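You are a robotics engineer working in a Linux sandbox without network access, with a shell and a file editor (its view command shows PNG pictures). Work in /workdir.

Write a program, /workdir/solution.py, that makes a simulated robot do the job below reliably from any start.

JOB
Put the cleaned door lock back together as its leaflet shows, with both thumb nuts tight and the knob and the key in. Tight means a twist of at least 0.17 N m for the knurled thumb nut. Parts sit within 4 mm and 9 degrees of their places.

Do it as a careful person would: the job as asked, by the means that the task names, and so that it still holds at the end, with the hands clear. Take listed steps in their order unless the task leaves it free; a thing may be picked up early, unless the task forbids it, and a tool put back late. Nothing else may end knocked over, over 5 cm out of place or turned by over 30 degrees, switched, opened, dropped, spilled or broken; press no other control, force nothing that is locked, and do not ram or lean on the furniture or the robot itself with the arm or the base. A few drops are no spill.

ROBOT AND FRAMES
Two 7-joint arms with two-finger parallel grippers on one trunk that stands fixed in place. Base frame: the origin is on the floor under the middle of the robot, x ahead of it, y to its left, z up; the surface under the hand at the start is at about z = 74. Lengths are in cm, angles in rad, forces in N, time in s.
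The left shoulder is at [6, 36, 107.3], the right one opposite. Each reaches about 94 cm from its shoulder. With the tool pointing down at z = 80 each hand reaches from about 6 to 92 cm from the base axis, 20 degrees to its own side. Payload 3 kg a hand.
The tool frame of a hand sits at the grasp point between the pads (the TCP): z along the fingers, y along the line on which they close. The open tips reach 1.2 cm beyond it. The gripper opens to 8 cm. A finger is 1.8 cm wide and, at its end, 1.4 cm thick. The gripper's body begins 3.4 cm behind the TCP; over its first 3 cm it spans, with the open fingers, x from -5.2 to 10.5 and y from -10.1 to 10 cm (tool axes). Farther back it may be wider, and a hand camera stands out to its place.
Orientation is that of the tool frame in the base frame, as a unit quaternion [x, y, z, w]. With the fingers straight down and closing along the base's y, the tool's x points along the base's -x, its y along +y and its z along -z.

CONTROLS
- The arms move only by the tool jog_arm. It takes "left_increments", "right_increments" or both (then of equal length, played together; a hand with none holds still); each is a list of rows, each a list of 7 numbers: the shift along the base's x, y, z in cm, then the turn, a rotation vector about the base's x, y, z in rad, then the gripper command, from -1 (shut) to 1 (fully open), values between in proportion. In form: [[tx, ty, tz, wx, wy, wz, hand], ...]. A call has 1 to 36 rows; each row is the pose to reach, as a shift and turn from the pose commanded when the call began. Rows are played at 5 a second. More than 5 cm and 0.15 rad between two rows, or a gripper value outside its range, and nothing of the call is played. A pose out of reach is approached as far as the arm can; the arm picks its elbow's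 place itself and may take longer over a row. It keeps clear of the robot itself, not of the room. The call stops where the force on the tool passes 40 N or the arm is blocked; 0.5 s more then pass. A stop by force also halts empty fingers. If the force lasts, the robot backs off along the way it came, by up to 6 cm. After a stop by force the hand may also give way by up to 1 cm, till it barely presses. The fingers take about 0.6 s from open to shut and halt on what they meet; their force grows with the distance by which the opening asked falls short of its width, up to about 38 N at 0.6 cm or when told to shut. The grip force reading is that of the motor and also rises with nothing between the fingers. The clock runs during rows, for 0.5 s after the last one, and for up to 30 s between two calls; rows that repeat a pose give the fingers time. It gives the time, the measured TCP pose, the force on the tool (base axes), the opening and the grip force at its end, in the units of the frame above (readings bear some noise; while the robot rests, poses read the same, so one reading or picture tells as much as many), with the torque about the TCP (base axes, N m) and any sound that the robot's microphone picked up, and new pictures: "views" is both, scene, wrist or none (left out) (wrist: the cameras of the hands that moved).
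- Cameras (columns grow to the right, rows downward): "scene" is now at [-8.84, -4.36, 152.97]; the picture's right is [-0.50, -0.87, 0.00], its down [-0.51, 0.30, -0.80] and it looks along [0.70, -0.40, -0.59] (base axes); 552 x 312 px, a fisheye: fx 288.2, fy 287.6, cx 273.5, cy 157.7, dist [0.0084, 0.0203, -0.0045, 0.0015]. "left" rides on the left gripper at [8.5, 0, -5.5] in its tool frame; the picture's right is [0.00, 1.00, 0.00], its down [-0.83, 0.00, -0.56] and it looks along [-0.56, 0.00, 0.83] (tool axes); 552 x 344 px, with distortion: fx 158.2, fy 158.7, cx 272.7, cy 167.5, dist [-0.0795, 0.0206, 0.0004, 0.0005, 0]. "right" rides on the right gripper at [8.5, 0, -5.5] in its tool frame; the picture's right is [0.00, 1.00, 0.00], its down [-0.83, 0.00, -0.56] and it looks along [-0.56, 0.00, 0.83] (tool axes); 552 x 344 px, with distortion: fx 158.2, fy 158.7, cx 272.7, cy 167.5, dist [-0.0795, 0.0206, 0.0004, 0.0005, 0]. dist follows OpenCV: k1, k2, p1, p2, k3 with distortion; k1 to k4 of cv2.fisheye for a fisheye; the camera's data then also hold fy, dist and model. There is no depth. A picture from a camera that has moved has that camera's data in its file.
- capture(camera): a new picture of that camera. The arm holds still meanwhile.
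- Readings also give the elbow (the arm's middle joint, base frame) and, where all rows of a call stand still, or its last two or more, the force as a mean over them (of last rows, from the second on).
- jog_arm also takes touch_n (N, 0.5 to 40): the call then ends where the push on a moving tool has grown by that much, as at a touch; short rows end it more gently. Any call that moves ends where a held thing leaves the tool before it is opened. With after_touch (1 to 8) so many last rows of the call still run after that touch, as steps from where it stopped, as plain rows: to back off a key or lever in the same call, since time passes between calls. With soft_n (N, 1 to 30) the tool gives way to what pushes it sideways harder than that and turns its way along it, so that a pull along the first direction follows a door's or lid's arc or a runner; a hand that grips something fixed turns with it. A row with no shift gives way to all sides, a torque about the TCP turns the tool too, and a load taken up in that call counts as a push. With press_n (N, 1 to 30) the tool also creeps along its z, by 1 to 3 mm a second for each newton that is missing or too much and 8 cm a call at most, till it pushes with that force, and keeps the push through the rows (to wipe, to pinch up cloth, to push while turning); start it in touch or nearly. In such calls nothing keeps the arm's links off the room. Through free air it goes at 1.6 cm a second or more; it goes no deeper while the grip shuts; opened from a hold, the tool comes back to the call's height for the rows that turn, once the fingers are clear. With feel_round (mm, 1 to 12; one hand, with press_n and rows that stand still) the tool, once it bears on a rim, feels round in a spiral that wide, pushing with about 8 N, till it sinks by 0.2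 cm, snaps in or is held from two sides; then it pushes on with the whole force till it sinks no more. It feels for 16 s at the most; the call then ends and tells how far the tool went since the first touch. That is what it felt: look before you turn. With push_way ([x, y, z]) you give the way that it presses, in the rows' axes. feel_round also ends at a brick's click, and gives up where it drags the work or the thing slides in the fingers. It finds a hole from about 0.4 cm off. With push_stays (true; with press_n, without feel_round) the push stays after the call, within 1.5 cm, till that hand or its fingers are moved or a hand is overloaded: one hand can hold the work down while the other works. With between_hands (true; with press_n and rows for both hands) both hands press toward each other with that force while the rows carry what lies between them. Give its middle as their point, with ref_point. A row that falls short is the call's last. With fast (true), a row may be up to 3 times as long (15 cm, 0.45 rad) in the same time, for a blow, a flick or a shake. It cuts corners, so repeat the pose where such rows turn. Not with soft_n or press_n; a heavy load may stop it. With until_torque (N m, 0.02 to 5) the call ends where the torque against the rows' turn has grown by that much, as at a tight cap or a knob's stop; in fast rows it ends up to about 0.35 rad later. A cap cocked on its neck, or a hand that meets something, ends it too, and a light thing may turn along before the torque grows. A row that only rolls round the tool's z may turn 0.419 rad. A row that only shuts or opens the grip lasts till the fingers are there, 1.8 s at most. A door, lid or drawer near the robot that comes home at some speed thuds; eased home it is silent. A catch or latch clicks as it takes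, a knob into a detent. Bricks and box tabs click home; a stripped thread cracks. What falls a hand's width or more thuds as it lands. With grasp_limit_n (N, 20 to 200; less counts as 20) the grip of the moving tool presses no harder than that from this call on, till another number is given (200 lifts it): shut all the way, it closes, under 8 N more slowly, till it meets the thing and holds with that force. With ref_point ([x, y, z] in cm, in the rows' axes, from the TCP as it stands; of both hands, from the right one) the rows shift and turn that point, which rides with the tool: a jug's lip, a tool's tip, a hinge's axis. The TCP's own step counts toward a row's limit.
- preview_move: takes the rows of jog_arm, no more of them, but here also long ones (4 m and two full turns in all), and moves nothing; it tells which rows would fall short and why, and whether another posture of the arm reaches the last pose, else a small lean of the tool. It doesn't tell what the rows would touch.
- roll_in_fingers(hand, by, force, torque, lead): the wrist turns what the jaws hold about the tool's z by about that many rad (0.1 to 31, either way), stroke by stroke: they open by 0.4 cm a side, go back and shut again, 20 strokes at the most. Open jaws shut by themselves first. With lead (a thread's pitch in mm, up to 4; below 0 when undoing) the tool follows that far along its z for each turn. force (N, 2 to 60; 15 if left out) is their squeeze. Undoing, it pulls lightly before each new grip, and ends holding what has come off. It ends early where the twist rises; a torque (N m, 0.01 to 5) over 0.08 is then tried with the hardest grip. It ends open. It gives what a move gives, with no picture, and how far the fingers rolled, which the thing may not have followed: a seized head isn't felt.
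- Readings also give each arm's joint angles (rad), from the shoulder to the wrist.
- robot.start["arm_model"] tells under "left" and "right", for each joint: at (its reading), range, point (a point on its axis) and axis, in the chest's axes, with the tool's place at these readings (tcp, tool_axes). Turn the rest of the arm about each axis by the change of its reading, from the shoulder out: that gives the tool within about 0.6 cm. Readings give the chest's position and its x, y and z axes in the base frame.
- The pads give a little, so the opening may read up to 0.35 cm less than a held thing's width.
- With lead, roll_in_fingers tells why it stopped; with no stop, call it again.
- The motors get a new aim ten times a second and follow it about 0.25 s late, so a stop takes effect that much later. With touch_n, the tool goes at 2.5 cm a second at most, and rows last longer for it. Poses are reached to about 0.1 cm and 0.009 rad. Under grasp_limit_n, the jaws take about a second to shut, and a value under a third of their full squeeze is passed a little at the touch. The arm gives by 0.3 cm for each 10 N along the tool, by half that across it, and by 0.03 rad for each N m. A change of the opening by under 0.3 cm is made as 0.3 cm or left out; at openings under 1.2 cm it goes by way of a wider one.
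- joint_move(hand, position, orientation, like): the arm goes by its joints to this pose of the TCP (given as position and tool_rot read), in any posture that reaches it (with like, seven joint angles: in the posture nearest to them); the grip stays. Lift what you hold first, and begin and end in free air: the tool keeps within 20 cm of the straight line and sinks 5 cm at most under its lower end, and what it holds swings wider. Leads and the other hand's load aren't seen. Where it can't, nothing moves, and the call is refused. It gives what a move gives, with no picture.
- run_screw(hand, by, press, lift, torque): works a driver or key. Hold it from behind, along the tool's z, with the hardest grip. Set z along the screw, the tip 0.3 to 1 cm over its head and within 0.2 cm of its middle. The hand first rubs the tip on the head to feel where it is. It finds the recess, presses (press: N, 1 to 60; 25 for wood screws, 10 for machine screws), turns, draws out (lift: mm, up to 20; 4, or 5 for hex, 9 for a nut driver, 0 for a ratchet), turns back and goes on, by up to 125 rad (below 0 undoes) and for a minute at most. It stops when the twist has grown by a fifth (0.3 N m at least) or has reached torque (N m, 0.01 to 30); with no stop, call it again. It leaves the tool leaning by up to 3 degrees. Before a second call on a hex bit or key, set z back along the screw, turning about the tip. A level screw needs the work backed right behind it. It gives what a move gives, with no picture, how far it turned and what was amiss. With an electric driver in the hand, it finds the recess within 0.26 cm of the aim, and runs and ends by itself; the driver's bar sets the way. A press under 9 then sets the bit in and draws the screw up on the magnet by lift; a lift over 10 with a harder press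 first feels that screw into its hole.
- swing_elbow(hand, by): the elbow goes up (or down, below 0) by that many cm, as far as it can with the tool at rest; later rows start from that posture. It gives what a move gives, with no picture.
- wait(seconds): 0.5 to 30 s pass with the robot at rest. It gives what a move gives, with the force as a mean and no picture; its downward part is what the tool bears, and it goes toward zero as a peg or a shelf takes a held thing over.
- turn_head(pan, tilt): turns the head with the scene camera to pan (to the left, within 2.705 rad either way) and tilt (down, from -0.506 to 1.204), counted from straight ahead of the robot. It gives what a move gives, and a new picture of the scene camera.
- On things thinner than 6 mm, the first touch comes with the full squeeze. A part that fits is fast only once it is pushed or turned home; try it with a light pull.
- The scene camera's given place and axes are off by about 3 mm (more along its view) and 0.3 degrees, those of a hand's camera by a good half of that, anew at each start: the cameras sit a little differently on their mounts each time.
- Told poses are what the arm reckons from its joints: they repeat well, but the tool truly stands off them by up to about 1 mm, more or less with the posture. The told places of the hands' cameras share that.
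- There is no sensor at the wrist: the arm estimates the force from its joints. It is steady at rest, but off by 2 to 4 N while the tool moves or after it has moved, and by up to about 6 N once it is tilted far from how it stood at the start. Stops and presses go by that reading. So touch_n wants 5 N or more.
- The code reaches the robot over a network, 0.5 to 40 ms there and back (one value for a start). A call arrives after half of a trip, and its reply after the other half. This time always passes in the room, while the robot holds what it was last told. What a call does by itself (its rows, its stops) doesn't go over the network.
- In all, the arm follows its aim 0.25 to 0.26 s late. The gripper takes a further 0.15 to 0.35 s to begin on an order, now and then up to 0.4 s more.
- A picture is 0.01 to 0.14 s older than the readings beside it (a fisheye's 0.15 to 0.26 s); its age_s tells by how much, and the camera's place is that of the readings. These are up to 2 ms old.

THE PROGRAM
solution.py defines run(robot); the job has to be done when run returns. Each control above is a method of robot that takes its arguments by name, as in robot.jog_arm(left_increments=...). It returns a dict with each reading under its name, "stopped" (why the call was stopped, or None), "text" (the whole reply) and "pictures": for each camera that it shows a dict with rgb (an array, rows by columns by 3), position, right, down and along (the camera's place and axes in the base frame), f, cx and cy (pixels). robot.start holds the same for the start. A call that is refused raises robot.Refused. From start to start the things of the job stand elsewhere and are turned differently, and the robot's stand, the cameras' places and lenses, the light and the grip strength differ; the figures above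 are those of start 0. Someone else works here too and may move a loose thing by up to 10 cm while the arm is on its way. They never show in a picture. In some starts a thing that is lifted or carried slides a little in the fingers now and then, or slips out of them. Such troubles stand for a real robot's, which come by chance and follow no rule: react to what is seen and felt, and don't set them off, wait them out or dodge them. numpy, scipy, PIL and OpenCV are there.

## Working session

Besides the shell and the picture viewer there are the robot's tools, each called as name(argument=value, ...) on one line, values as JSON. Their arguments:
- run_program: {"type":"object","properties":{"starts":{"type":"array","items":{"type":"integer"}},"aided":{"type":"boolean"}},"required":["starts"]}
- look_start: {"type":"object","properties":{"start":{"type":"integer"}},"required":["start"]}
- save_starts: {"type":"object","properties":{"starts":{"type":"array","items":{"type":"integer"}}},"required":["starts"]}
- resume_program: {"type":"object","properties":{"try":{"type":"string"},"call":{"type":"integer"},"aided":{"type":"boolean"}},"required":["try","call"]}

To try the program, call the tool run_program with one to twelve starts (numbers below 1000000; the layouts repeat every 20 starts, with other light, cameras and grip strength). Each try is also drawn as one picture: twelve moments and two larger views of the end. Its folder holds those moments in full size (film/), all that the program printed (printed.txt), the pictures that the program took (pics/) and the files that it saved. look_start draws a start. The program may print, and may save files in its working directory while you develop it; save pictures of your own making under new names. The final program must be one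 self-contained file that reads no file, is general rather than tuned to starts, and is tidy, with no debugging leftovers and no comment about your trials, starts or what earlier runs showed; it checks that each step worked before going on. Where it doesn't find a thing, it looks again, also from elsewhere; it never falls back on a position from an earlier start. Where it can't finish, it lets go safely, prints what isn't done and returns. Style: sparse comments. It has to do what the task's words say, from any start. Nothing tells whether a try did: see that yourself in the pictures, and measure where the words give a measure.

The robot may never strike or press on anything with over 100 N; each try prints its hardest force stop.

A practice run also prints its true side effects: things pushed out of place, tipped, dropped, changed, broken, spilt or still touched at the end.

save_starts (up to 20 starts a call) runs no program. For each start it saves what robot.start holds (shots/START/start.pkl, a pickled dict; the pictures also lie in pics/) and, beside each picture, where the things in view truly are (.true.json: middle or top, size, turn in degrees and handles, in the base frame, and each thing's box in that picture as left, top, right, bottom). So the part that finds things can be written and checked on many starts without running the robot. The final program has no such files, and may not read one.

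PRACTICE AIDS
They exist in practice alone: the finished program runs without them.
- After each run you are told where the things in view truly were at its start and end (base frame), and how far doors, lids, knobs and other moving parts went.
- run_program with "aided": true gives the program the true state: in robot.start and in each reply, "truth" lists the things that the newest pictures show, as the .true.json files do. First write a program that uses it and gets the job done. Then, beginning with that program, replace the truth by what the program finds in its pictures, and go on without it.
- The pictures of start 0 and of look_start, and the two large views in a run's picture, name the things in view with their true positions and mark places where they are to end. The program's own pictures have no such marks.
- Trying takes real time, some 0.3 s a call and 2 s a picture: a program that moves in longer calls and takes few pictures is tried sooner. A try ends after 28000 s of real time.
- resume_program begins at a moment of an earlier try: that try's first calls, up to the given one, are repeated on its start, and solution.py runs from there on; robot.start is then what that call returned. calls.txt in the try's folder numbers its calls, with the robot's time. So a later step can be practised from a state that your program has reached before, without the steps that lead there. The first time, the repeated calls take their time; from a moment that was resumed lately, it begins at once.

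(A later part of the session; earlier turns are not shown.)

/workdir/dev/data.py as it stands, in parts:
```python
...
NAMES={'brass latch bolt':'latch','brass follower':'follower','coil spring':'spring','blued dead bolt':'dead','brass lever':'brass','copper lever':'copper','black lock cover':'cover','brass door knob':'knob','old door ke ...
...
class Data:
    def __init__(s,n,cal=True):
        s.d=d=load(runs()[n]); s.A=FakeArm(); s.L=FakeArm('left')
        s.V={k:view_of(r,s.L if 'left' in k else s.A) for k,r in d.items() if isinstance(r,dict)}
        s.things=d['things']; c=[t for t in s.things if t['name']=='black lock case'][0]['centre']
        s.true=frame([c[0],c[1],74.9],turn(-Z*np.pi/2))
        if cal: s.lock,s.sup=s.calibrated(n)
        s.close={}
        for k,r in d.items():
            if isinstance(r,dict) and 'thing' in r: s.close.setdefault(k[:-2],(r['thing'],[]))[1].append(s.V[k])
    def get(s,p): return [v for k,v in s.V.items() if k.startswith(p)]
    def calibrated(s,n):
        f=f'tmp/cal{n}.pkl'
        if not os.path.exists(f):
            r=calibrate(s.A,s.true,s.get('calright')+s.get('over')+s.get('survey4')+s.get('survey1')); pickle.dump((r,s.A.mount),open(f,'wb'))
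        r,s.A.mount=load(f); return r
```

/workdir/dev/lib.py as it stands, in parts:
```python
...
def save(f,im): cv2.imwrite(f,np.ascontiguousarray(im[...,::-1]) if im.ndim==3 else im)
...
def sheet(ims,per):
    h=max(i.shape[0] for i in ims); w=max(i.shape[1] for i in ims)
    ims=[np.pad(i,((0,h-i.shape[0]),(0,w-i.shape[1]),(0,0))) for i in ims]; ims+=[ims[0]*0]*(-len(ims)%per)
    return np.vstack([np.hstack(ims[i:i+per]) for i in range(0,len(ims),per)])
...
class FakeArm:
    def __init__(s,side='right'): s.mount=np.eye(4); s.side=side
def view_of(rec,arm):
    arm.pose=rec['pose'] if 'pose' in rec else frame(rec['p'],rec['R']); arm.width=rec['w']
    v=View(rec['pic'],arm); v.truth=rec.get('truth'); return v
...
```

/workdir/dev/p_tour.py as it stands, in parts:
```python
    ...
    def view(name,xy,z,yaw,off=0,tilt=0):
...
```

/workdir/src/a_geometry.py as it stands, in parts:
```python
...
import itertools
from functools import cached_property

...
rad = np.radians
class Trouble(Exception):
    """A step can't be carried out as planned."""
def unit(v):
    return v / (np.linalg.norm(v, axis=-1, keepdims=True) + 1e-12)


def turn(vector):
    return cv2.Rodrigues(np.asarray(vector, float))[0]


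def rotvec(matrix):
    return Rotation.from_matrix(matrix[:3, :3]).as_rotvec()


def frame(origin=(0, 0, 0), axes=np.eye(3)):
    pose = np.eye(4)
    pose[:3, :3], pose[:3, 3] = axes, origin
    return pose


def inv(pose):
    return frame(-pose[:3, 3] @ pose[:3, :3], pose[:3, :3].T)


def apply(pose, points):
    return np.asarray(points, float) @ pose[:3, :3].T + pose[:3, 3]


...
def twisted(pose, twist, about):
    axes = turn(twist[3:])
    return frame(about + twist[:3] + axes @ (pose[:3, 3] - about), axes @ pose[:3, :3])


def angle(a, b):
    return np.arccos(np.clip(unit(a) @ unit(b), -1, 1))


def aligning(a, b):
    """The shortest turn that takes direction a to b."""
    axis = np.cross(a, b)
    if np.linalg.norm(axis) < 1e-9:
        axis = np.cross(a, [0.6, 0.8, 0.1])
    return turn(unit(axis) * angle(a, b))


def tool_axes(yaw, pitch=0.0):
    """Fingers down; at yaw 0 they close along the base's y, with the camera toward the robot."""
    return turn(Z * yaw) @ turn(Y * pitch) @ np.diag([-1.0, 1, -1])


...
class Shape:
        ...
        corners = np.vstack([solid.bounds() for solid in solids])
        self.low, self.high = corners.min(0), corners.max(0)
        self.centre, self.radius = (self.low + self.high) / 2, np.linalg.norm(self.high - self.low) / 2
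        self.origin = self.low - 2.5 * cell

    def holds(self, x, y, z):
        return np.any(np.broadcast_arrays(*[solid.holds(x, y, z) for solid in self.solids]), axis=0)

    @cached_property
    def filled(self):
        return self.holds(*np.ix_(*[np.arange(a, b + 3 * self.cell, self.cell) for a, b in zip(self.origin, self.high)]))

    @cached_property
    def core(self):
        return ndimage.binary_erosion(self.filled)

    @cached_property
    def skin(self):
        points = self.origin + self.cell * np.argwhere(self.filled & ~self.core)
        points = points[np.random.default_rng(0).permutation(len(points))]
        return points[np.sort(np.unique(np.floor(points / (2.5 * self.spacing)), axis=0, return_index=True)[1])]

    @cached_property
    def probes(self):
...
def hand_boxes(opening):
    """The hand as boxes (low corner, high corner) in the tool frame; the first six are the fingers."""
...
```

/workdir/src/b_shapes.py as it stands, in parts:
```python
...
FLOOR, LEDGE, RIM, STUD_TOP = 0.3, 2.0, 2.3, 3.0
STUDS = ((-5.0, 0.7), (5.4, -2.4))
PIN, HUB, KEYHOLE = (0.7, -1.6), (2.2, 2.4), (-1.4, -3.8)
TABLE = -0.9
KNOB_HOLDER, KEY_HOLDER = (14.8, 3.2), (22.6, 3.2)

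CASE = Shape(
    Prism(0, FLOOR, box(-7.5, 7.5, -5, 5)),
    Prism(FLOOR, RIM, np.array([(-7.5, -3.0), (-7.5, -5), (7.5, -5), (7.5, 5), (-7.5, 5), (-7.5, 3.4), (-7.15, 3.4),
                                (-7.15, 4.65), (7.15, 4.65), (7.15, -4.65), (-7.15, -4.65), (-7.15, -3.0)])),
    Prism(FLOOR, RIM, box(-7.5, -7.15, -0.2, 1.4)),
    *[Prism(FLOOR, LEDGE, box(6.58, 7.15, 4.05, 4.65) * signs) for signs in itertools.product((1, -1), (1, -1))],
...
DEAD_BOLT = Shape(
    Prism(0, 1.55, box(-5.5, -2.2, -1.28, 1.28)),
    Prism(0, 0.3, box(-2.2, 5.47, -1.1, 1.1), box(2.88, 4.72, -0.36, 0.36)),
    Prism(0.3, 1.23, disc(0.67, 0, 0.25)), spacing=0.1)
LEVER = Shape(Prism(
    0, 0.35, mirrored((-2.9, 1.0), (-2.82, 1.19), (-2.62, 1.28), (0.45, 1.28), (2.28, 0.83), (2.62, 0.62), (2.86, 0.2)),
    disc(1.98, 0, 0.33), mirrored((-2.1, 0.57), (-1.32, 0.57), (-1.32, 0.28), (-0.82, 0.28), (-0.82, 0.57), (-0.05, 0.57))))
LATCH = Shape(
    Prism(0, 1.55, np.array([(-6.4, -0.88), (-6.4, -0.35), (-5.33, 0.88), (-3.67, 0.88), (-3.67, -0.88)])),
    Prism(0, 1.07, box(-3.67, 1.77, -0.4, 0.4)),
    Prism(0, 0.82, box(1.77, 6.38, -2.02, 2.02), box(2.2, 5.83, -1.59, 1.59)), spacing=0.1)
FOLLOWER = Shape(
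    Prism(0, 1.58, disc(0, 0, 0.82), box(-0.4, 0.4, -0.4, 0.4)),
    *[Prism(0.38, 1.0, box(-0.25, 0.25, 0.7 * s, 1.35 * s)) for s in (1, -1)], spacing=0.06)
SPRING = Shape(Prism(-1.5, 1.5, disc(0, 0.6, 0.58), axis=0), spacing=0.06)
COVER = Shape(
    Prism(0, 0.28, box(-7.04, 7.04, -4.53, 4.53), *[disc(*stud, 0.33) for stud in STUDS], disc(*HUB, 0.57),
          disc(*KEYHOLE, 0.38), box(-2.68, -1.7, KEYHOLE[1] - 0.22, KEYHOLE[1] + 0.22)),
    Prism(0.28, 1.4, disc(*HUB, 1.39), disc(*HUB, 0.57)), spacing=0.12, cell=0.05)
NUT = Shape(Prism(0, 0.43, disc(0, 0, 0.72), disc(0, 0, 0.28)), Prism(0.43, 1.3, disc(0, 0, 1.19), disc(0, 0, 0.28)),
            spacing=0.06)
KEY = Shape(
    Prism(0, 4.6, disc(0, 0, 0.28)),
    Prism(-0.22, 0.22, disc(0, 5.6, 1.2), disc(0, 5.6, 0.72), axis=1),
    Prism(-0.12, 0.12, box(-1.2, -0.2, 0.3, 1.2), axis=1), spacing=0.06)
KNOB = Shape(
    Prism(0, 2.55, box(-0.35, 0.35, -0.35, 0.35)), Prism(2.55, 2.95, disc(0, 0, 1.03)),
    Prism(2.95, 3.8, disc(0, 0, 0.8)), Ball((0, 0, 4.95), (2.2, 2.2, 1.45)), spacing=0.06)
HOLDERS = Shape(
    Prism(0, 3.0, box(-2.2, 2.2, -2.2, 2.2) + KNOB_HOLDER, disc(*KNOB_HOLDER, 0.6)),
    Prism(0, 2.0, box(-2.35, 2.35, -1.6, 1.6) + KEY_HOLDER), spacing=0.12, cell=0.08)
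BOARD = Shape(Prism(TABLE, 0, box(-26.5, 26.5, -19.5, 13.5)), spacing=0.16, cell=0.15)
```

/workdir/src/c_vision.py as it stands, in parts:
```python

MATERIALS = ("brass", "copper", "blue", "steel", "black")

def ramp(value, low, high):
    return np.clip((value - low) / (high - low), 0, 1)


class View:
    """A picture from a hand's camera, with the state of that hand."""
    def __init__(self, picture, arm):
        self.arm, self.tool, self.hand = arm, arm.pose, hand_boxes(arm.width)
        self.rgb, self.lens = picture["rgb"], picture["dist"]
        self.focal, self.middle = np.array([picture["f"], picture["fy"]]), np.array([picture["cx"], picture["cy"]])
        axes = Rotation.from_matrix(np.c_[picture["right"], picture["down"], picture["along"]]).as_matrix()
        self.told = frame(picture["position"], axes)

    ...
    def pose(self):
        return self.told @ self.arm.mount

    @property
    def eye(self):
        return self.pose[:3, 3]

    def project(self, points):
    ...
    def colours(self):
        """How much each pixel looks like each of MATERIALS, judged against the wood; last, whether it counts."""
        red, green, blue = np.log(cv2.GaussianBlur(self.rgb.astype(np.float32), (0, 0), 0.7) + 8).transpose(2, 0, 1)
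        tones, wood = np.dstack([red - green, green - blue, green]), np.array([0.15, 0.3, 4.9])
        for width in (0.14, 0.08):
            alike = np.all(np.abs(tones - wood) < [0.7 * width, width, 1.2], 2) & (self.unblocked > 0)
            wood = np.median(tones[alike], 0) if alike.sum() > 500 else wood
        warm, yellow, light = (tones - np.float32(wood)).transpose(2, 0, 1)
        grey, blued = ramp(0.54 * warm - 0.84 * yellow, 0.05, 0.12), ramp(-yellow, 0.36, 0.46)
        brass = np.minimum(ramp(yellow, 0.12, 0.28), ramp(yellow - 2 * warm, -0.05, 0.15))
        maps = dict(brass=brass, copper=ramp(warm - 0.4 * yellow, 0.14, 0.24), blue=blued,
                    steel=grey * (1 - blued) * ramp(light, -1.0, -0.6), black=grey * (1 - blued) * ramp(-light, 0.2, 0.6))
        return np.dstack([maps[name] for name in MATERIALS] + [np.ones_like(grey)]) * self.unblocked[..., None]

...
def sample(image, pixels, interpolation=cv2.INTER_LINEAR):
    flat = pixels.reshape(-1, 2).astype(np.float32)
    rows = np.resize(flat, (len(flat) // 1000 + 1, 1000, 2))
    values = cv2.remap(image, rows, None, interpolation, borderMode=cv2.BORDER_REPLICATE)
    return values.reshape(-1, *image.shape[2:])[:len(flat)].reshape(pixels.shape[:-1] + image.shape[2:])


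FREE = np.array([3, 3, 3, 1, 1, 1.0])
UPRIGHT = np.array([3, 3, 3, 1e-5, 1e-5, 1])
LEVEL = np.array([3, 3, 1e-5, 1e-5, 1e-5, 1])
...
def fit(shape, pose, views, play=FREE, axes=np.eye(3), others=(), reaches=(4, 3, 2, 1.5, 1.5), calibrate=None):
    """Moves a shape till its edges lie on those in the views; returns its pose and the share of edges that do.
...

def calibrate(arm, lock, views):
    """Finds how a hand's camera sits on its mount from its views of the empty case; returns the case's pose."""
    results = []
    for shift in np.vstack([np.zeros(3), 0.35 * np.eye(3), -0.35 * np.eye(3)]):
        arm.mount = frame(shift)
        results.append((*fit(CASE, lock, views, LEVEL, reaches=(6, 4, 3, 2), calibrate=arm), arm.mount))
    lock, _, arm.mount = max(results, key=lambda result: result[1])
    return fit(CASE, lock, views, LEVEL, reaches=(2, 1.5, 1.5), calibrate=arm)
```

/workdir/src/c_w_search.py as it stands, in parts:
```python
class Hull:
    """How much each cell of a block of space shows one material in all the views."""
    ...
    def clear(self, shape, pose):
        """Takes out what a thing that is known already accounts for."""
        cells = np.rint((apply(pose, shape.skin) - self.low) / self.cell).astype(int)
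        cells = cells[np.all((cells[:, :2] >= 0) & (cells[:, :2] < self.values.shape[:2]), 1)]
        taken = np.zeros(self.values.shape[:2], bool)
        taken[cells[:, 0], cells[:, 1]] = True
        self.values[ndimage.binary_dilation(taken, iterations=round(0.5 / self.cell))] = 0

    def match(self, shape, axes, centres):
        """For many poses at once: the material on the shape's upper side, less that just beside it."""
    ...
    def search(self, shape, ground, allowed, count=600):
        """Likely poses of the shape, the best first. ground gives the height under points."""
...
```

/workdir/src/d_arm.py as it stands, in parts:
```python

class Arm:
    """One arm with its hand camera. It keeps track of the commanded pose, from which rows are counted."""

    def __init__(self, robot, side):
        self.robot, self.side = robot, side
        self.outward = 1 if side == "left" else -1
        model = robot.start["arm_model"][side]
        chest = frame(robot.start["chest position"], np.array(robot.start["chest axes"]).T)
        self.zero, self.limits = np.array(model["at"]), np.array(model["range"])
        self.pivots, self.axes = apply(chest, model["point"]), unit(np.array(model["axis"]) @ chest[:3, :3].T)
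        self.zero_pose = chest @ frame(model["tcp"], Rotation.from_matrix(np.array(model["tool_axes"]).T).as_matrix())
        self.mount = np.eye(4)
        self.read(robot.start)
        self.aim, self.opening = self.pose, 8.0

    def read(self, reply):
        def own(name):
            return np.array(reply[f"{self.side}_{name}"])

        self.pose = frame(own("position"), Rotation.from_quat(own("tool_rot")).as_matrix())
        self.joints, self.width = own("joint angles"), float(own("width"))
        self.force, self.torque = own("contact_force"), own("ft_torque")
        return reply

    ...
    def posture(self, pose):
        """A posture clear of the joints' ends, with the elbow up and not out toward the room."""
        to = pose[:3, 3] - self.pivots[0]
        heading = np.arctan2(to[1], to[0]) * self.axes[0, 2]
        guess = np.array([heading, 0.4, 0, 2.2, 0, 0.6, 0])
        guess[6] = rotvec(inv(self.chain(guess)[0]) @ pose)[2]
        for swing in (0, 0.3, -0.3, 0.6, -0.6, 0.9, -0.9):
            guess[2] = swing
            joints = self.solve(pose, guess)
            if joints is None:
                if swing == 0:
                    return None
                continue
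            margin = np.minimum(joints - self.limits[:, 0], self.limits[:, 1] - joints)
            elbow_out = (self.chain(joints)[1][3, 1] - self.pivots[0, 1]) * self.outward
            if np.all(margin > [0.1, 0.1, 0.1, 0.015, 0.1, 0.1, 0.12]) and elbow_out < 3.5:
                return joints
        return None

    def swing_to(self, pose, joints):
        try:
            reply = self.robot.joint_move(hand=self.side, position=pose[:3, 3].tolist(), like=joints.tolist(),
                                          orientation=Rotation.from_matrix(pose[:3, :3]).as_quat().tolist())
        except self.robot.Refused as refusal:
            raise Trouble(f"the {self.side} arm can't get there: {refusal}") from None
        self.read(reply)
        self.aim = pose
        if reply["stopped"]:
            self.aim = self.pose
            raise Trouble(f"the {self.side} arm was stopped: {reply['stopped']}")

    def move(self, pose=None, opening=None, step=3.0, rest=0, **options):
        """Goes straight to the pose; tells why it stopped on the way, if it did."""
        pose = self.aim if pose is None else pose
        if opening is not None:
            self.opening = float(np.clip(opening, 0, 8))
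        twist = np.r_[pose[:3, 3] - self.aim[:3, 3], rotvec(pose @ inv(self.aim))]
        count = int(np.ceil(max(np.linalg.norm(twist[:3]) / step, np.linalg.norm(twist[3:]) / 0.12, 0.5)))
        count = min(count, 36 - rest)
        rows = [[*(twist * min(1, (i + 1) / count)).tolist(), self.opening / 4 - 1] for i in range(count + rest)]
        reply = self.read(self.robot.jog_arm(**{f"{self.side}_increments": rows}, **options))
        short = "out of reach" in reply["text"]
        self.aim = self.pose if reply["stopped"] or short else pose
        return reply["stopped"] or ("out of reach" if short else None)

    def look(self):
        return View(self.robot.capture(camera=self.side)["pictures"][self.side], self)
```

View /workdir/tmp/a.png

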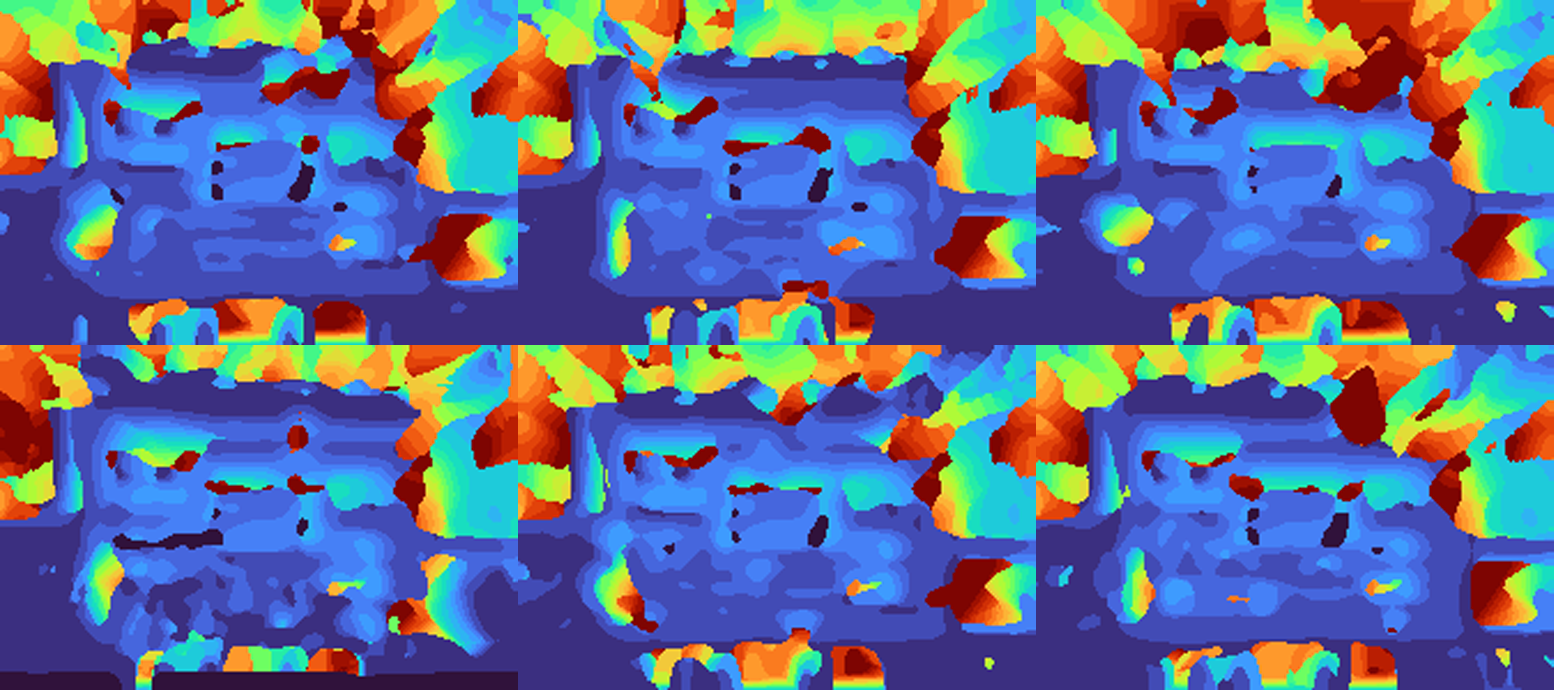

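```bash
cd /workdir && python - <<'E'
s=open('src/a_geometry.py').read()
s=s.replace('''    """Fingers down; at yaw 0 they close along the base's y, with the camera toward the robot."""''','''    """Fingers down, the camera facing the way of yaw; pitch raises the camera's side."""''')
s=s.replace('''    @cached_property
    def skin(self):
        points = self.origin + self.cell * np.argwhere(self.filled & ~self.core)
        points = points[np.random.default_rng(0).permutation(len(points))]
''','''    @cached_property
    def shell(self):
        return self.origin + self.cell * np.argwhere(self.filled & ~self.core)

    @cached_property
    def skin(self):
        points = np.random.default_rng(0).permutation(self.shell)
''')
s=s.replace('''def angle(a, b):''','''def twist_between(a, b):
    return np.r_[b[:3, 3] - a[:3, 3], rotvec(b @ inv(a))]


def angle(a, b):''')
s+='''

@cache
def hand_points(opening):
    """Points all over the fingers, and all over the rest of the hand."""
    def faces(low, high, spacing):
        lines = [np.linspace(a, b, int(np.ceil((b - a) / spacing)) + 1) for a, b in zip(low, high)]
        points = np.stack(np.meshgrid(*lines), -1).reshape(-1, 3)
        return points[np.any((points == low) | (points == high), 1)]

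    boxes = hand_boxes(opening)
    return np.vstack([faces(*b, 0.3) for b in boxes[:6]]), np.vstack([faces(*b, 0.9) for b in boxes[6:]])
'''
s=s.replace('import cached_property','import cache, cached_property')
open('src/a_geometry.py','w').write(s)

s=open('src/c_vision.py').read()
s=s.replace("self.arm, self.tool, self.hand = arm, arm.pose, hand_boxes(arm.width)","self.arm, self.told_tool, self.hand = arm, arm.told, hand_boxes(arm.width)")
s=s.replace('''        return self.told @ self.arm.mount
''','''        return inv(self.arm.origin) @ self.told @ self.arm.mount

    @property
    def tool(self):
        return inv(self.arm.origin) @ self.told_tool
''')
s=s.replace('''        maps = dict(brass=brass,''','''        table = ramp(-warm, 0.08, 0.14) * ramp(warm, -0.42, -0.34) * (1 - grey) * (1 - blued) * (1 - brass)
        maps = dict(table=table, brass=brass,''').replace('"steel", "black")','"steel", "black", "table")')
a=s.index('def calibrate(')
s=s[:a]+'''def calibrate(arm, views):
    """Finds how a hand's camera sits on its mount, and where the lock is, from views of the empty case."""
    results = []
    for shift in np.vstack([np.zeros(3), 0.35 * np.eye(3), -0.35 * np.eye(3)]):
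        arm.mount = frame(shift)
        results.append((*fit(CASE, HOME, views, LEVEL, reaches=(6, 4, 3, 2), calibrate=arm), arm.mount))
    lock, _, arm.mount = max(results, key=lambda result: result[1])
    lock, support = fit(CASE, lock, views, LEVEL, reaches=(2, 1.5, 1.5), calibrate=arm)
    arm.origin = arm.origin @ lock
    return support


def find_case(view, span=45, cell=0.25):
    """The pose of the case in a view from above, and how sure that is: a dark rim with light around it."""
    line = np.arange(-span, span, cell)
    grid = np.stack(np.meshgrid(line, line, [RIM / 2], indexing="ij"), -1)[:, :, 0]
    dark = sample(view.colours[..., MATERIALS.index("black")], view.project(grid))
    near = np.stack(np.meshgrid(*[np.arange(-11, 11.1, cell)] * 2, indexing="ij"), -1)
    guesses = []
    for yaw in np.arange(0, np.pi, rad(6)):
        out = (np.abs(near @ turn(Z * yaw)[:2, :2]) - CASE.high[:2]).max(2)
        rim, around = (out < 0) & (out > -0.8), (out > 0.8) & (out < 2)
        response = cv2.filter2D(dark, -1, rim / rim.sum() - around / around.sum())
        for at in np.argwhere((response > 0.3) & (response == ndimage.maximum_filter(response, 25))):
            guesses.append((response[tuple(at)], grid[tuple(at)] * [1, 1, 0], yaw))
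    guesses = sorted(guesses, key=lambda guess: -guess[0])[:8]
    return max((fit(CASE, frame(spot, turn(Z * (yaw + flip))), [view], LEVEL, reaches=(5, 4, 3, 2, 1.5))
                for _, spot, yaw in guesses for flip in (0, np.pi)), key=lambda result: result[1], default=(HOME, 0))
'''
open('src/c_vision.py','w').write(s)
s=open('src/b_shapes.py').read()
s=s.replace("TABLE = -0.9\n","TABLE, HOME = -0.9, np.eye(4)\n")
open('src/b_shapes.py','w').write(s)

s=open('src/d_arm.py').read()
s=s.replace('''    """One arm with its hand camera. It keeps track of the commanded pose, from which rows are counted."""''','''    """One arm with its hand camera. Its poses are in the lock's frame, which it takes to lie at origin."""''')
s=s.replace('''        self.mount = np.eye(4)
        self.read(robot.start)
        self.aim, self.opening = self.pose, 8.0
''','''        self.mount, self.origin = np.eye(4), frame(WORK_SPOT)
        self.read(robot.start)
        self.commanded, self.opening = self.told, 8.0

    @property
    def pose(self):
        return inv(self.origin) @ self.told

    @property
    def aim(self):
        return inv(self.origin) @ self.commanded
''')
s=s.replace('''        self.pose = frame(own("position")''','''        self.told = frame(own("position")''')
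s=s.replace('''        to = pose[:3, 3] - self.pivots[0]
''','''        pose = self.origin @ pose
        to = pose[:3, 3] - self.pivots[0]
''').replace("0.1, 0.1, 0.12])","0.1, 0.1, 0.25])")
a=s.index('    def swing_to')
s=s[:a]+'''    def swing_to(self, pose, joints):
        pose = self.origin @ pose
        try:
            reply = self.robot.joint_move(hand=self.side, position=pose[:3, 3].tolist(), like=joints.tolist(),
                                          orientation=Rotation.from_matrix(pose[:3, :3]).as_quat().tolist())
        except self.robot.Refused as refusal:
            raise Trouble(f"the {self.side} arm can't get there: {refusal}") from None
        self.commanded = self.told if self.read(reply)["stopped"] else pose
        if reply["stopped"]:
            raise Trouble(f"the {self.side} arm was stopped: {reply['stopped']}")

    def follow(self, poses, **options):
        """Goes through the poses, a fifth of a second each; tells why it stopped on the way, if it did."""
        for first in range(0, len(poses), 20):
            way = [self.origin @ pose for pose in poses[first:first + 20]]
            rows = [[*twist_between(self.commanded, pose).tolist(), self.opening / 4 - 1] for pose in way]
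            reply = self.read(self.robot.jog_arm(**{f"{self.side}_increments": rows}, **options))
            stop = reply["stopped"] or ("out of reach" if "out of reach" in reply["text"] else None)
            self.commanded = self.told if stop else way[-1]
            if stop:
                return stop
        return None

    def line_to(self, pose, step=3.0, start=None):
        start = self.aim if start is None else start
        twist = twist_between(start, pose)
        count = int(np.ceil(max(np.linalg.norm(twist[:3]) / step, np.linalg.norm(twist[3:]) / 0.12, 0.5)))
        return [twisted(start, twist * (i + 1) / count, start[:3, 3]) for i in range(count)]

    def move(self, pose, step=3.0, rest=1, **options):
        return self.follow(self.line_to(pose, step) + [pose] * rest, **options)

    def settle(self, pose):
        """Goes to the pose and takes out what friction leaves of the way."""
        self.move(pose, step=1.5)
        for _ in range(3):
            error = twist_between(self.pose, pose)
            if np.linalg.norm(error[:2]) < 0.035 and abs(error[2]) < 0.06 and np.linalg.norm(error[3:]) < 0.004:
                break
            self.move(twisted(self.aim, 0.8 * np.clip(error, -0.15, 0.15), self.aim[:3, 3]))

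    def set_opening(self, opening):
        self.opening = float(np.clip(opening, 0, 8))
        return self.follow([self.aim] * 3)

    def look(self):
        return View(self.robot.capture(camera=self.side)["pictures"][self.side], self)
'''
s=s.replace('''

class Arm:''','''

WORK_SPOT = (45, -5, 74.9)
CAMERA = np.array([8.5, 0, -5.5])


def camera_at(point, yaw, pitch=0.0):
    """The tool pose that puts the hand's camera at a point."""
    axes = tool_axes(yaw, pitch)
    return frame(point - axes @ CAMERA, axes)


class Arm:''',1)
open('src/d_arm.py','w').write(s)
E
cat > src/e_parts.py <<'E'


def spins(axis, count, about=(0, 0, 0)):
    return [twisted(HOME, np.r_[0, 0, 0, axis * 2 * np.pi * i / count], np.array(about)) for i in range(count)]


class Grip:
    """A way to hold a part: the tool's pose in the part's frame, and the width between the jaws."""

    def __init__(self, point, closing, approach, width, depth, cost):
        axes = np.c_[np.cross(closing, approach), closing, approach]
        self.tool, self.width, self.cost = frame(np.array(point) - depth * approach, axes), width, cost

    def suits(self, shape):
        """Whether the hand keeps clear of the part, but for the pads."""
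        points, boxes = apply(inv(self.tool), shape.skin)[:, None], hand_boxes(self.width + 0.24)
        return not np.any(np.all((points > boxes[:, 0]) & (points < boxes[:, 1]), 2))


def from_above(point, closing, width, depth, pitches=(0,), turns=2):
    """Grips on an upright part; depth is how far the point lies beyond the TCP."""
    return [Grip(point, across, turn(across * rad(pitch)) @ -Z, width, depth, abs(pitch) / 15)
            for across in (spin[:3, :3] @ closing for spin in spins(Z, turns)) for pitch in pitches]


def from_all_round(point, closings, width, cost=0.0):
    """Grips from any side, for carrying a part to where it can be gripped better."""
    return [Grip(point, sign * closing, turn(closing * rad(pitch)) @ unit(np.cross(closing, X + Y - abs(closing[0]) * X
                                                                                   if abs(closing[2]) > 0.99 else Z)),
                 width, depth, cost + 0.5 * (depth > 0.5))
            for closing in closings for sign in (1, -1) for pitch in range(0, 360, 10) for depth in (0.35, 0.8)]


def around(axis, start):
    return [turn(axis * rad(by)) @ start for by in range(0, 180, 15)]


class Part:
    """A loose part. place is where it belongs and entry the height of its underside when it starts to go in.

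    alike are the turns that leave it the same, stand is a pose that the board offers it, grips are fit for putting it
    in and carrying grips only for moving it about.
    """

    def __init__(self, name, shape, material, place, entry, grips, carrying=(), alike=(HOME,), stand=None):
        self.name, self.shape, self.material, self.place, self.entry = name, shape, material, frame(place), entry
        self.grips, self.carrying, self.alike = grips, carrying, alike
        self.stand = None if stand is None else frame(stand)
        self.pose, self.fitted, self.not_at = None, False, []

    @property
    def centre(self):
        return apply(self.pose, self.shape.centre)

    def righted(self, pose):
        return max((pose @ turned for turned in self.alike), key=lambda other: round(other[2, 2], 3))

    def nearest(self, pose, to):
        """Of the poses that look like this one, that which is least turned from another."""
        return max((pose @ turned for turned in self.alike), key=lambda other: np.sum(other[:3, :3] * to[:3, :3]))

    def apart(self, a, b):
        probes = self.shape.probes[0][:16] + self.shape.centre
        return np.linalg.norm(apply(self.nearest(a, b), probes) - apply(b, probes), axis=1).max()


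def lock_parts():
    """The parts, in the leaflet's order."""
    slants = (0, 12, -12, 24, -24)
    lever = dict(grips=from_above((-1.2, 0, 0.17), Y, 2.56, 0.95), alike=spins(X, 2, LEVER.centre),
                 carrying=from_all_round((-1.2, 0, 0.17), [Y], 2.56) + from_all_round((0, 0, 0.17), [X], 5.76, 1))
    nut = dict(grips=from_above((0, 0, 0.87), Y, 2.38, 0.6, turns=24), alike=spins(Z, 24),
               carrying=from_all_round((0, 0, 0.87), around(Z, X), 2.38) + from_all_round((0, 0, 0.65), [Z], 1.3, 1))
    return [
        Part("dead bolt", DEAD_BOLT, "blue", (-3.12 - 0.55, -1.6, FLOOR), RIM, from_above((-4.95, 0, 0.85), Y, 2.56, 0.6),
             from_all_round((-3.4, 0, 0.85), [Y], 2.56) + from_all_round((-3.6, 0, 0.77), [Z], 1.55, 1)),
        Part("brass lever", LEVER, "brass", (-1.28, -1.6, 0.6), 1.75, stand=(15, -6, 1), **lever),
        Part("copper lever", LEVER, "copper", (-1.28, -1.6, 0.97), 1.75, stand=(15, -12, 1), **lever),
        Part("latch", LATCH, "brass", (-2.45, 2.4, FLOOR), RIM, from_above((0.1, 0, 0.7), Y, 0.8, 0.85),
             from_all_round((-0.8, 0, 0.6), [Y], 0.8) + from_all_round((-4.5, 0, 0.8), [Y], 1.76, 1)
             + from_all_round((-0.8, 0, 0.53), [Z], 1.07, 1)),
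        Part("follower", FOLLOWER, "brass", (*HUB, FLOOR), 1.15, from_above((0, 0, 1.32), Y, 1.64, 0.93, turns=24),
             from_all_round((0, 0, 0.8), around(Z, X), 1.64) + from_all_round((0, 0, 0.7), [Y], 2.7, 0.5)
             + from_all_round((0, 0, 0.79), [Z], 1.58, 0.5), spins(Z, 2)),
        Part("spring", SPRING, "steel", (5.54, 2.4, FLOOR), 1.15, from_above((0, 0, 0.6), Y, 1.16, 0.82),
             from_all_round((0, 0, 0.6), around(X, Y), 1.16) + from_all_round((0, 0, 0.6), [X], 3.0, 2),
             [a @ b for a in spins(X, 72, SPRING.centre) for b in spins(Z, 2)]),
        Part("cover", COVER, "black", (0, 0, LEDGE), STUD_TOP, from_above((*HUB, 0.9), Y, 2.78, 0.72, turns=24),
             from_all_round((*HUB, 0.9), around(Z, X), 2.78), stand=(-18, 6.5, 1)),
        Part("first nut", NUT, "steel", (*STUDS[0], 2.28), STUD_TOP, **nut),
        Part("second nut", NUT, "steel", (*STUDS[1], 2.28), STUD_TOP, **nut),
        Part("key", KEY, "steel", (*KEYHOLE, FLOOR), 2.28, from_above((0, 0, 5.6), Y, 0.44, 0.35, slants),
             from_all_round((0, 0, 5.6), [Y], 0.44) + from_all_round((0, 0, 5.6), [X], 2.4, 1), stand=(*KEY_HOLDER, 0)),
        Part("knob", KNOB, "brass", (*HUB, 0.85), 3.4,
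             from_above((0, 0, 4.95), Y, 4.4, 0.34, slants + (36, -36, 48, -48, 60, -60), turns=24),
             alike=spins(Z, 4), stand=(*KNOB_HOLDER, 0.3))]
E
cat > src/f_scene.py <<'E'


class Heights:
    """How high things stand over each spot of the table."""

    CELL, LOW, SIZE = 0.1, np.array([-52, -36]), (1040, 760)

    def __init__(self, values=None):
        self.values = np.full(self.SIZE, TABLE, np.float32) if values is None else values
        self.widened = {}

    @classmethod
    def cells(cls, points):
        cells = np.rint((points[..., :2] - cls.LOW) / cls.CELL).astype(int)
        return tuple(np.clip(cells[..., i], 0, cls.SIZE[i] - 1) for i in (0, 1))

    def adding(self, things):
        values = self.values.copy()
        for shape, pose in things:
            points = apply(pose, shape.shell)
            np.maximum.at(values, self.cells(points), np.float32(points[:, 2]))
        return Heights(values)

    def at(self, points, margin=0.0):
        if margin not in self.widened:
            size = 2 * round(margin / self.CELL) + 1
            self.widened[margin] = cv2.dilate(self.values, cv2.getStructuringElement(cv2.MORPH_ELLIPSE, (size, size)))
        return self.widened[margin][self.cells(points)]

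    def gap(self, points, margin=0.0):
        return (points[:, 2] - self.at(points, margin)).min()

    def room(self, tool, opening, margin=0.2, fingers=True):
        """How far the hand could come down before it is too near to something."""
        tips, body = (apply(tool, points) for points in hand_points(round(opening, 1)))
        return min(self.gap(tips, margin) - 0.08 if fingers else np.inf, self.gap(body, 0.5 + 1.5 * margin) - 0.35)


class Scene:
    """What lies where, in the lock's frame."""

    def __init__(self):
        self.parts = lock_parts()
        self.bare = Heights()
        corners = Heights.cells(np.array([BOARD.low, BOARD.high]))
        self.bare.values[tuple(slice(low, high + 1) for low, high in corners)] = 0
        self.fixed = self.bare.adding([(CASE, HOME), (HOLDERS, HOME)])
        self.around = np.zeros(Heights.SIZE, bool)

    def things(self, *but):
        return [(part.shape, part.pose) for part in self.parts if part.pose is not None and part not in but]

    def blockers(self, *but):
        return [(CASE, HOME), (HOLDERS, HOME), (BOARD, HOME)] + self.things(*but)

    def heights(self, *but, beside=8.0):
        """Things beside the board count as this high, and those behind it as leaning back like the leaflet."""
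        depth = cv2.distanceTransform(np.uint8(self.around), cv2.DIST_L2, 3) * Heights.CELL
        x, y = np.meshgrid(*[low + Heights.CELL * np.arange(size) for low, size in zip(Heights.LOW, Heights.SIZE)],
                           indexing="ij")
        behind = (y > BOARD.high[1]) & (np.abs(x) < BOARD.high[0] + 1)
        foreign = np.where(self.around, np.where(behind, TABLE + 2.1 * depth, beside), TABLE)
        return Heights(np.maximum(self.fixed.values, np.float32(foreign))).adding(self.things(*but))

    def map_surroundings(self, views, cell=0.4):
        """Marks where large things cover the table beside and behind the board."""
        high = Heights.LOW + Heights.CELL * np.array(Heights.SIZE)
        hull = Hull(views, "table", np.r_[Heights.LOW, TABLE], np.r_[high, TABLE + 0.1], cell)
        x, y = hull.grid[:, :, 0, 0], hull.grid[:, :, 0, 1]
        covered = (hull.values[..., 0] < 0.03) & (y > BOARD.low[1] - 1)
        covered &= (np.abs(x) > BOARD.high[0] + 0.8) | (y > BOARD.high[1] + 0.8)
        covered = ndimage.binary_opening(np.pad(covered, 8, "edge"), np.ones((12, 12)))[8:-8, 8:-8]
        self.around = cv2.resize(np.uint8(covered), Heights.SIZE[::-1], interpolation=cv2.INTER_NEAREST) > 0

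    def hull(self, part, views, low, high, cell):
        top = 7.4 if part.shape.high[2] > 3 else 4.0
        hull = Hull(views, part.material, np.r_[low, TABLE], np.r_[high, top], cell)
        for shape, pose in [(CASE, HOME)] + self.things(part):
            hull.clear(shape, pose)
        return hull

    def locate(self, part, views, hull, allowed, guesses=(), count=300):
        """The pose that explains the views best, and how well."""
        shape, blockers, ground = part.shape, self.blockers(part), self.bare.at

        def refined(pose, play=FREE):
            centre = apply(pose, shape.centre)
            seeing = [view for view in views if sample(view.unblocked, view.project(centre[None]))[0] > 0.5]
            seeing = sorted(seeing, key=lambda view: np.linalg.norm(view.eye - centre))[:4]
            near = [other for other in blockers if np.linalg.norm(apply(other[1], other[0].centre) - centre)
                    < other[0].radius + shape.radius + 6]
            pose, support = fit(shape, pose, seeing, play, others=near, reaches=(5, 3.5, 2.5, 1.5, 1.5))
            centre = apply(pose, shape.centre)
            sunk = max(0, -self.bare.gap(apply(pose, shape.skin)) - 0.15)
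            merit = support + 0.5 * hull.match(shape, pose[None, :3, :3], centre[None])[0] - sunk - ~allowed(centre)
            return part.righted(pose), merit

        guesses = [pose for pose in (*guesses, part.stand) if pose is not None and allowed(apply(pose, shape.centre))]
        for pose in hull.search(shape, ground, allowed, count):
            if len(guesses) < 9 and all(part.apart(pose, other) > 0.6 for other in guesses):
                guesses.append(pose)
        best = max(map(refined, guesses), key=lambda result: result[1])
        rng = np.random.default_rng(0)
        for _ in range(6):
            twist = rng.normal(size=6) * np.repeat([0.25, min(0.3, 0.4 / shape.radius)], 3)
            best = max(best, refined(twisted(best[0], twist, apply(best[0], shape.centre))), key=lambda result: result[1])
        if angle(best[0][:3, 2], Z) < rad(14):
            level = twisted(best[0], np.r_[0, 0, 0, rotvec(aligning(best[0][:3, 2], Z))], apply(best[0], shape.centre))
            level = refined(level, UPRIGHT)
            best = level if level[1] > best[1] - 0.05 else best
        return best

    def survey(self, views, parts):
        """Finds the parts anew in views of the whole board."""
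        for part in parts:
            part.pose = None
        for part in sorted(parts, key=lambda part: (part.stand is None, -part.shape.high[2] * part.shape.radius ** 2)):
            def allowed(points):
                free = ~self.around[Heights.cells(points)] & (self.bare.at(points, 6.0) > TABLE / 2)
                for spot in part.not_at:
                    free &= np.linalg.norm(points[..., :2] - spot[:2], axis=-1) > 1.5
                return free

            hull = self.hull(part, views, BOARD.low[:2] - 8, BOARD.high[:2] + 8, 0.3)
            part.pose, part.merit = self.locate(part, views, hull, allowed, count=800)

    def inspect(self, part, views):
        """The pose of a part near where it is thought to be, and how well that explains the views."""
        spot, span = part.centre[:2], part.shape.radius + 3
        return self.locate(part, views, self.hull(part, views, spot - span, spot + span, 0.2),
                           lambda points: np.linalg.norm(points[..., :2] - spot, axis=-1) < 3, [part.pose])
E
python - <<'E'
s=open('/workdir/dev/lib.py').read()
s=s.replace("s.mount=np.eye(4); s.side=side","s.mount=np.eye(4); s.side=side; s.origin=np.eye(4)").replace("arm.pose=rec['pose']","arm.told=rec['pose']")
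open('/workdir/dev/lib.py','w').write(s)
s=open('/workdir/dev/data.py').read()
s=s.replace("if cal: s.lock,s.sup=s.calibrated(n)","if cal: s.A.origin,s.sup=s.calibrated(n)")
s=s.replace("r=calibrate(s.A,s.true,s.get('calright')+s.get('over')+s.get('survey4')+s.get('survey1'))","s.A.origin=s.true; r=calibrate(s.A,s.get('calright')+s.get('over')+s.get('survey4')+s.get('survey1')); r=(s.A.origin,r)")
s+='''    def truth(s,name):
        n={'dead bolt':'dead','brass lever':'brass','copper lever':'copper','first nut':'nut','second nut':'nut'}.get(name,name)
        return [dict(t,c=apply(inv(s.true),t['centre'])) for t in s.things if NAMES.get(t['name'])==n]
'''
open('/workdir/dev/data.py','w').write(s)
E
cat > dev/t7.py <<'E'
from data import *
ims=[]
for n in map(int,sys.argv[2:]):
    D=Data(n); o=D.A.origin; m=D.A.mount; t0=time.time()
    if n!=26:
        D.A.origin=frame(WORK_SPOT); D.A.mount=np.eye(4); P,s=find_case(D.V['over']); e=twist_between(o,D.A.origin@P); D.A.origin=o; D.A.mount=m
        print(n,'case %.2f'%s,e[[0,1,5]].round(2),'%.1fs'%(time.time()-t0),end=' | ')
    S=Scene(); vs=D.get('survey')+D.get('over'); S.map_surroundings(vs); S.survey(vs,S.parts)
    for p in S.parts:
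        e=min(np.linalg.norm(p.centre-t['c']) for t in D.truth(p.name)); print(p.name[:3],'%.2f'%p.merit+('(%.1f!)'%e if e>.4 else ''),end=' ')
    print('%.0fs'%(time.time()-t0)); pickle.dump(([p.pose for p in S.parts],S.around),open(f'tmp/scene{n}.pkl','wb'))
    H=S.heights().values; ims.append(cv2.resize(cv2.applyColorMap(np.uint8(np.clip((H+1.5)/12*255,0,255)),cv2.COLORMAP_TURBO)[...,::-1].transpose(1,0,2)[::-1],None,fx=.37,fy=.37,interpolation=cv2.INTER_AREA))
save(sys.argv[1],sheet(ims,4))
E
python dev/t7.py tmp/a.png 20 21 22 23 24 25 26 27 28 29 > tmp/o1.txt 2>&1 & python dev/t7.py tmp/b.png 30 31 32 33 34 36 37 38 39 > tmp/o2.txt 2>&1; wait; cat tmp/o1.txt tmp/o2.txt
```

```text
20 case 0.51 [-0.  -0.1 -0. ] 1.5s | dea 1.02 bra 1.07 cop 1.12 lat 0.95 fol 1.01 spr 0.51(20.6!) cov 1.11 fir 1.09 sec 1.08 key 0.74 kno 0.82 28s
21 case 0.49 [-0.13 -0.04 -0.  ] 1.3s | dea 0.91 bra 1.07 cop 1.07 lat 0.82 fol 0.91 spr 0.75(15.4!) cov 1.07 fir 1.08 sec 0.92 key 0.71 kno 0.80 28s
22 case 0.56 [-0.06 -0.2   0.  ] 1.3s | dea 1.02 bra 1.08 cop 1.14 lat 1.13 fol 1.03 spr 0.65(16.6!) cov 1.11 fir 1.03 sec 1.00 key 0.72 kno 0.95 28s
23 case 0.48 [ 0.43 -0.23 -0.  ] 1.4s | dea 1.03 bra 1.09 cop 1.18 lat 1.03 fol 1.00 spr 0.72 cov 1.08 fir 1.08 sec 1.03 key 0.71 kno 0.98 26s
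24 case 0.39 [-0.13 -0.07 -0.  ] 1.2s | dea 0.99 bra 1.01 cop 1.05 lat 0.90 fol 0.73 spr 0.74(37.5!) cov 1.01 fir 1.09 sec 0.47(12.4!) key 0.65 kno 0.72 28s
25 case 0.54 [-0.12 -0.08 -0.01] 1.4s | dea 1.04 bra 1.09 cop 1.05 lat 1.01 fol 0.90 spr 0.35(26.5!) cov 1.10 fir 0.92 sec 0.89 key 0.73 kno 0.84 28s
dea 0.90 bra 1.01 cop 1.04 lat 0.99 fol 0.98(36.9!) spr 0.49(0.4!) cov 1.03 fir 1.10 sec 0.99 key 0.70 kno 0.97 25s
27 case 0.55 [-0.14 -0.17 -0.  ] 1.4s | dea 0.86 bra 1.05 cop 1.05 lat 1.07 fol 0.87 spr 0.81 cov 1.11 fir 1.10 sec 1.03 key 0.75 kno 0.89 29s
28 case 0.36 [-0.28 -0.14 -0.  ] 1.4s | dea 0.92 bra 0.94 cop 1.01 lat 0.84 fol 0.83 spr 0.43(36.2!) cov 0.97 fir 1.02 sec 0.77 key 0.59 kno 0.50(2.0!) 28s
29 case 0.47 [-0.15  0.19 -0.  ] 1.3s | dea 0.94 bra 1.07 cop 1.03 lat 0.97 fol 0.97 spr 0.86 cov 1.07 fir 1.05 sec 1.00 key 0.70 kno 0.85 29s
30 case 0.49 [-0.3  -0.36 -0.  ] 1.6s | dea 0.98 bra 1.03 cop 0.93 lat 0.92 fol 0.91 spr 0.62(22.9!) cov 1.04 fir 0.90 sec 0.94 key 0.69 kno 0.99 28s
31 case 0.40 [ 0.14 -0.11 -0.  ] 1.3s | dea 0.91 bra 0.97 cop 0.92 lat 0.87 fol 0.52(29.7!) spr 0.52(28.8!) cov 0.99 fir 1.02 sec 0.91 key 0.62 kno 0.92 28s
32 case 0.54 [-0.06  0.05 -0.01] 1.4s | dea 0.96 bra 0.99 cop 1.03 lat 1.11 fol 0.88 spr 0.89 cov 1.10 fir 1.01 sec 0.86 key 0.72 kno 1.00 27s
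33 case 0.55 [ 0.02 -0.14 -0.  ] 1.3s | dea 1.06 bra 1.13 cop 1.16 lat 1.06 fol 1.06 spr 0.60(59.9!) cov 1.11 fir 1.17 sec 1.12 key 0.83 kno 0.85 27s
34 case 0.45 [ 0.04 -0.14 -0.  ] 1.2s | dea 1.00 bra 1.09 cop 1.09 lat 1.03 fol 0.92 spr 0.52(24.6!) cov 1.11 fir 1.02 sec 0.80 key 0.74 kno 0.95 27s
36 case 0.52 [-0.09 -0.1  -0.  ] 1.3s | dea 1.10 bra 1.09 cop 1.15 lat 1.09 fol 1.02 spr 0.73(23.8!) cov 1.12 fir 1.15 sec 1.13 key 0.77 kno 0.85 29s
37 case 0.50 [ 0.07 -0.01  0.  ] 1.4s | dea 1.01 bra 1.04 cop 1.07 lat 1.02 fol 0.97 spr 0.56(28.6!) cov 1.09 fir 1.05 sec 0.84 key 0.72 kno 0.83 30s
38 case 0.50 [-0.04  0.06 -0.  ] 1.4s | dea 0.50(0.5!) bra 1.08 cop 1.14 lat 1.12 fol 0.92 spr 0.69(48.0!) cov 1.06 fir 1.10 sec 1.08 key 0.76 kno 0.81 30s
39 case 0.47 [-0.29 -0.12 -0.  ] 1.5s | dea 0.92 bra 1.05 cop 1.08 lat 0.98 fol 0.98 spr 0.77(20.2!) cov 1.05 fir 1.07 sec 0.48(18.1!) key 0.73 kno 0.85 29s
```

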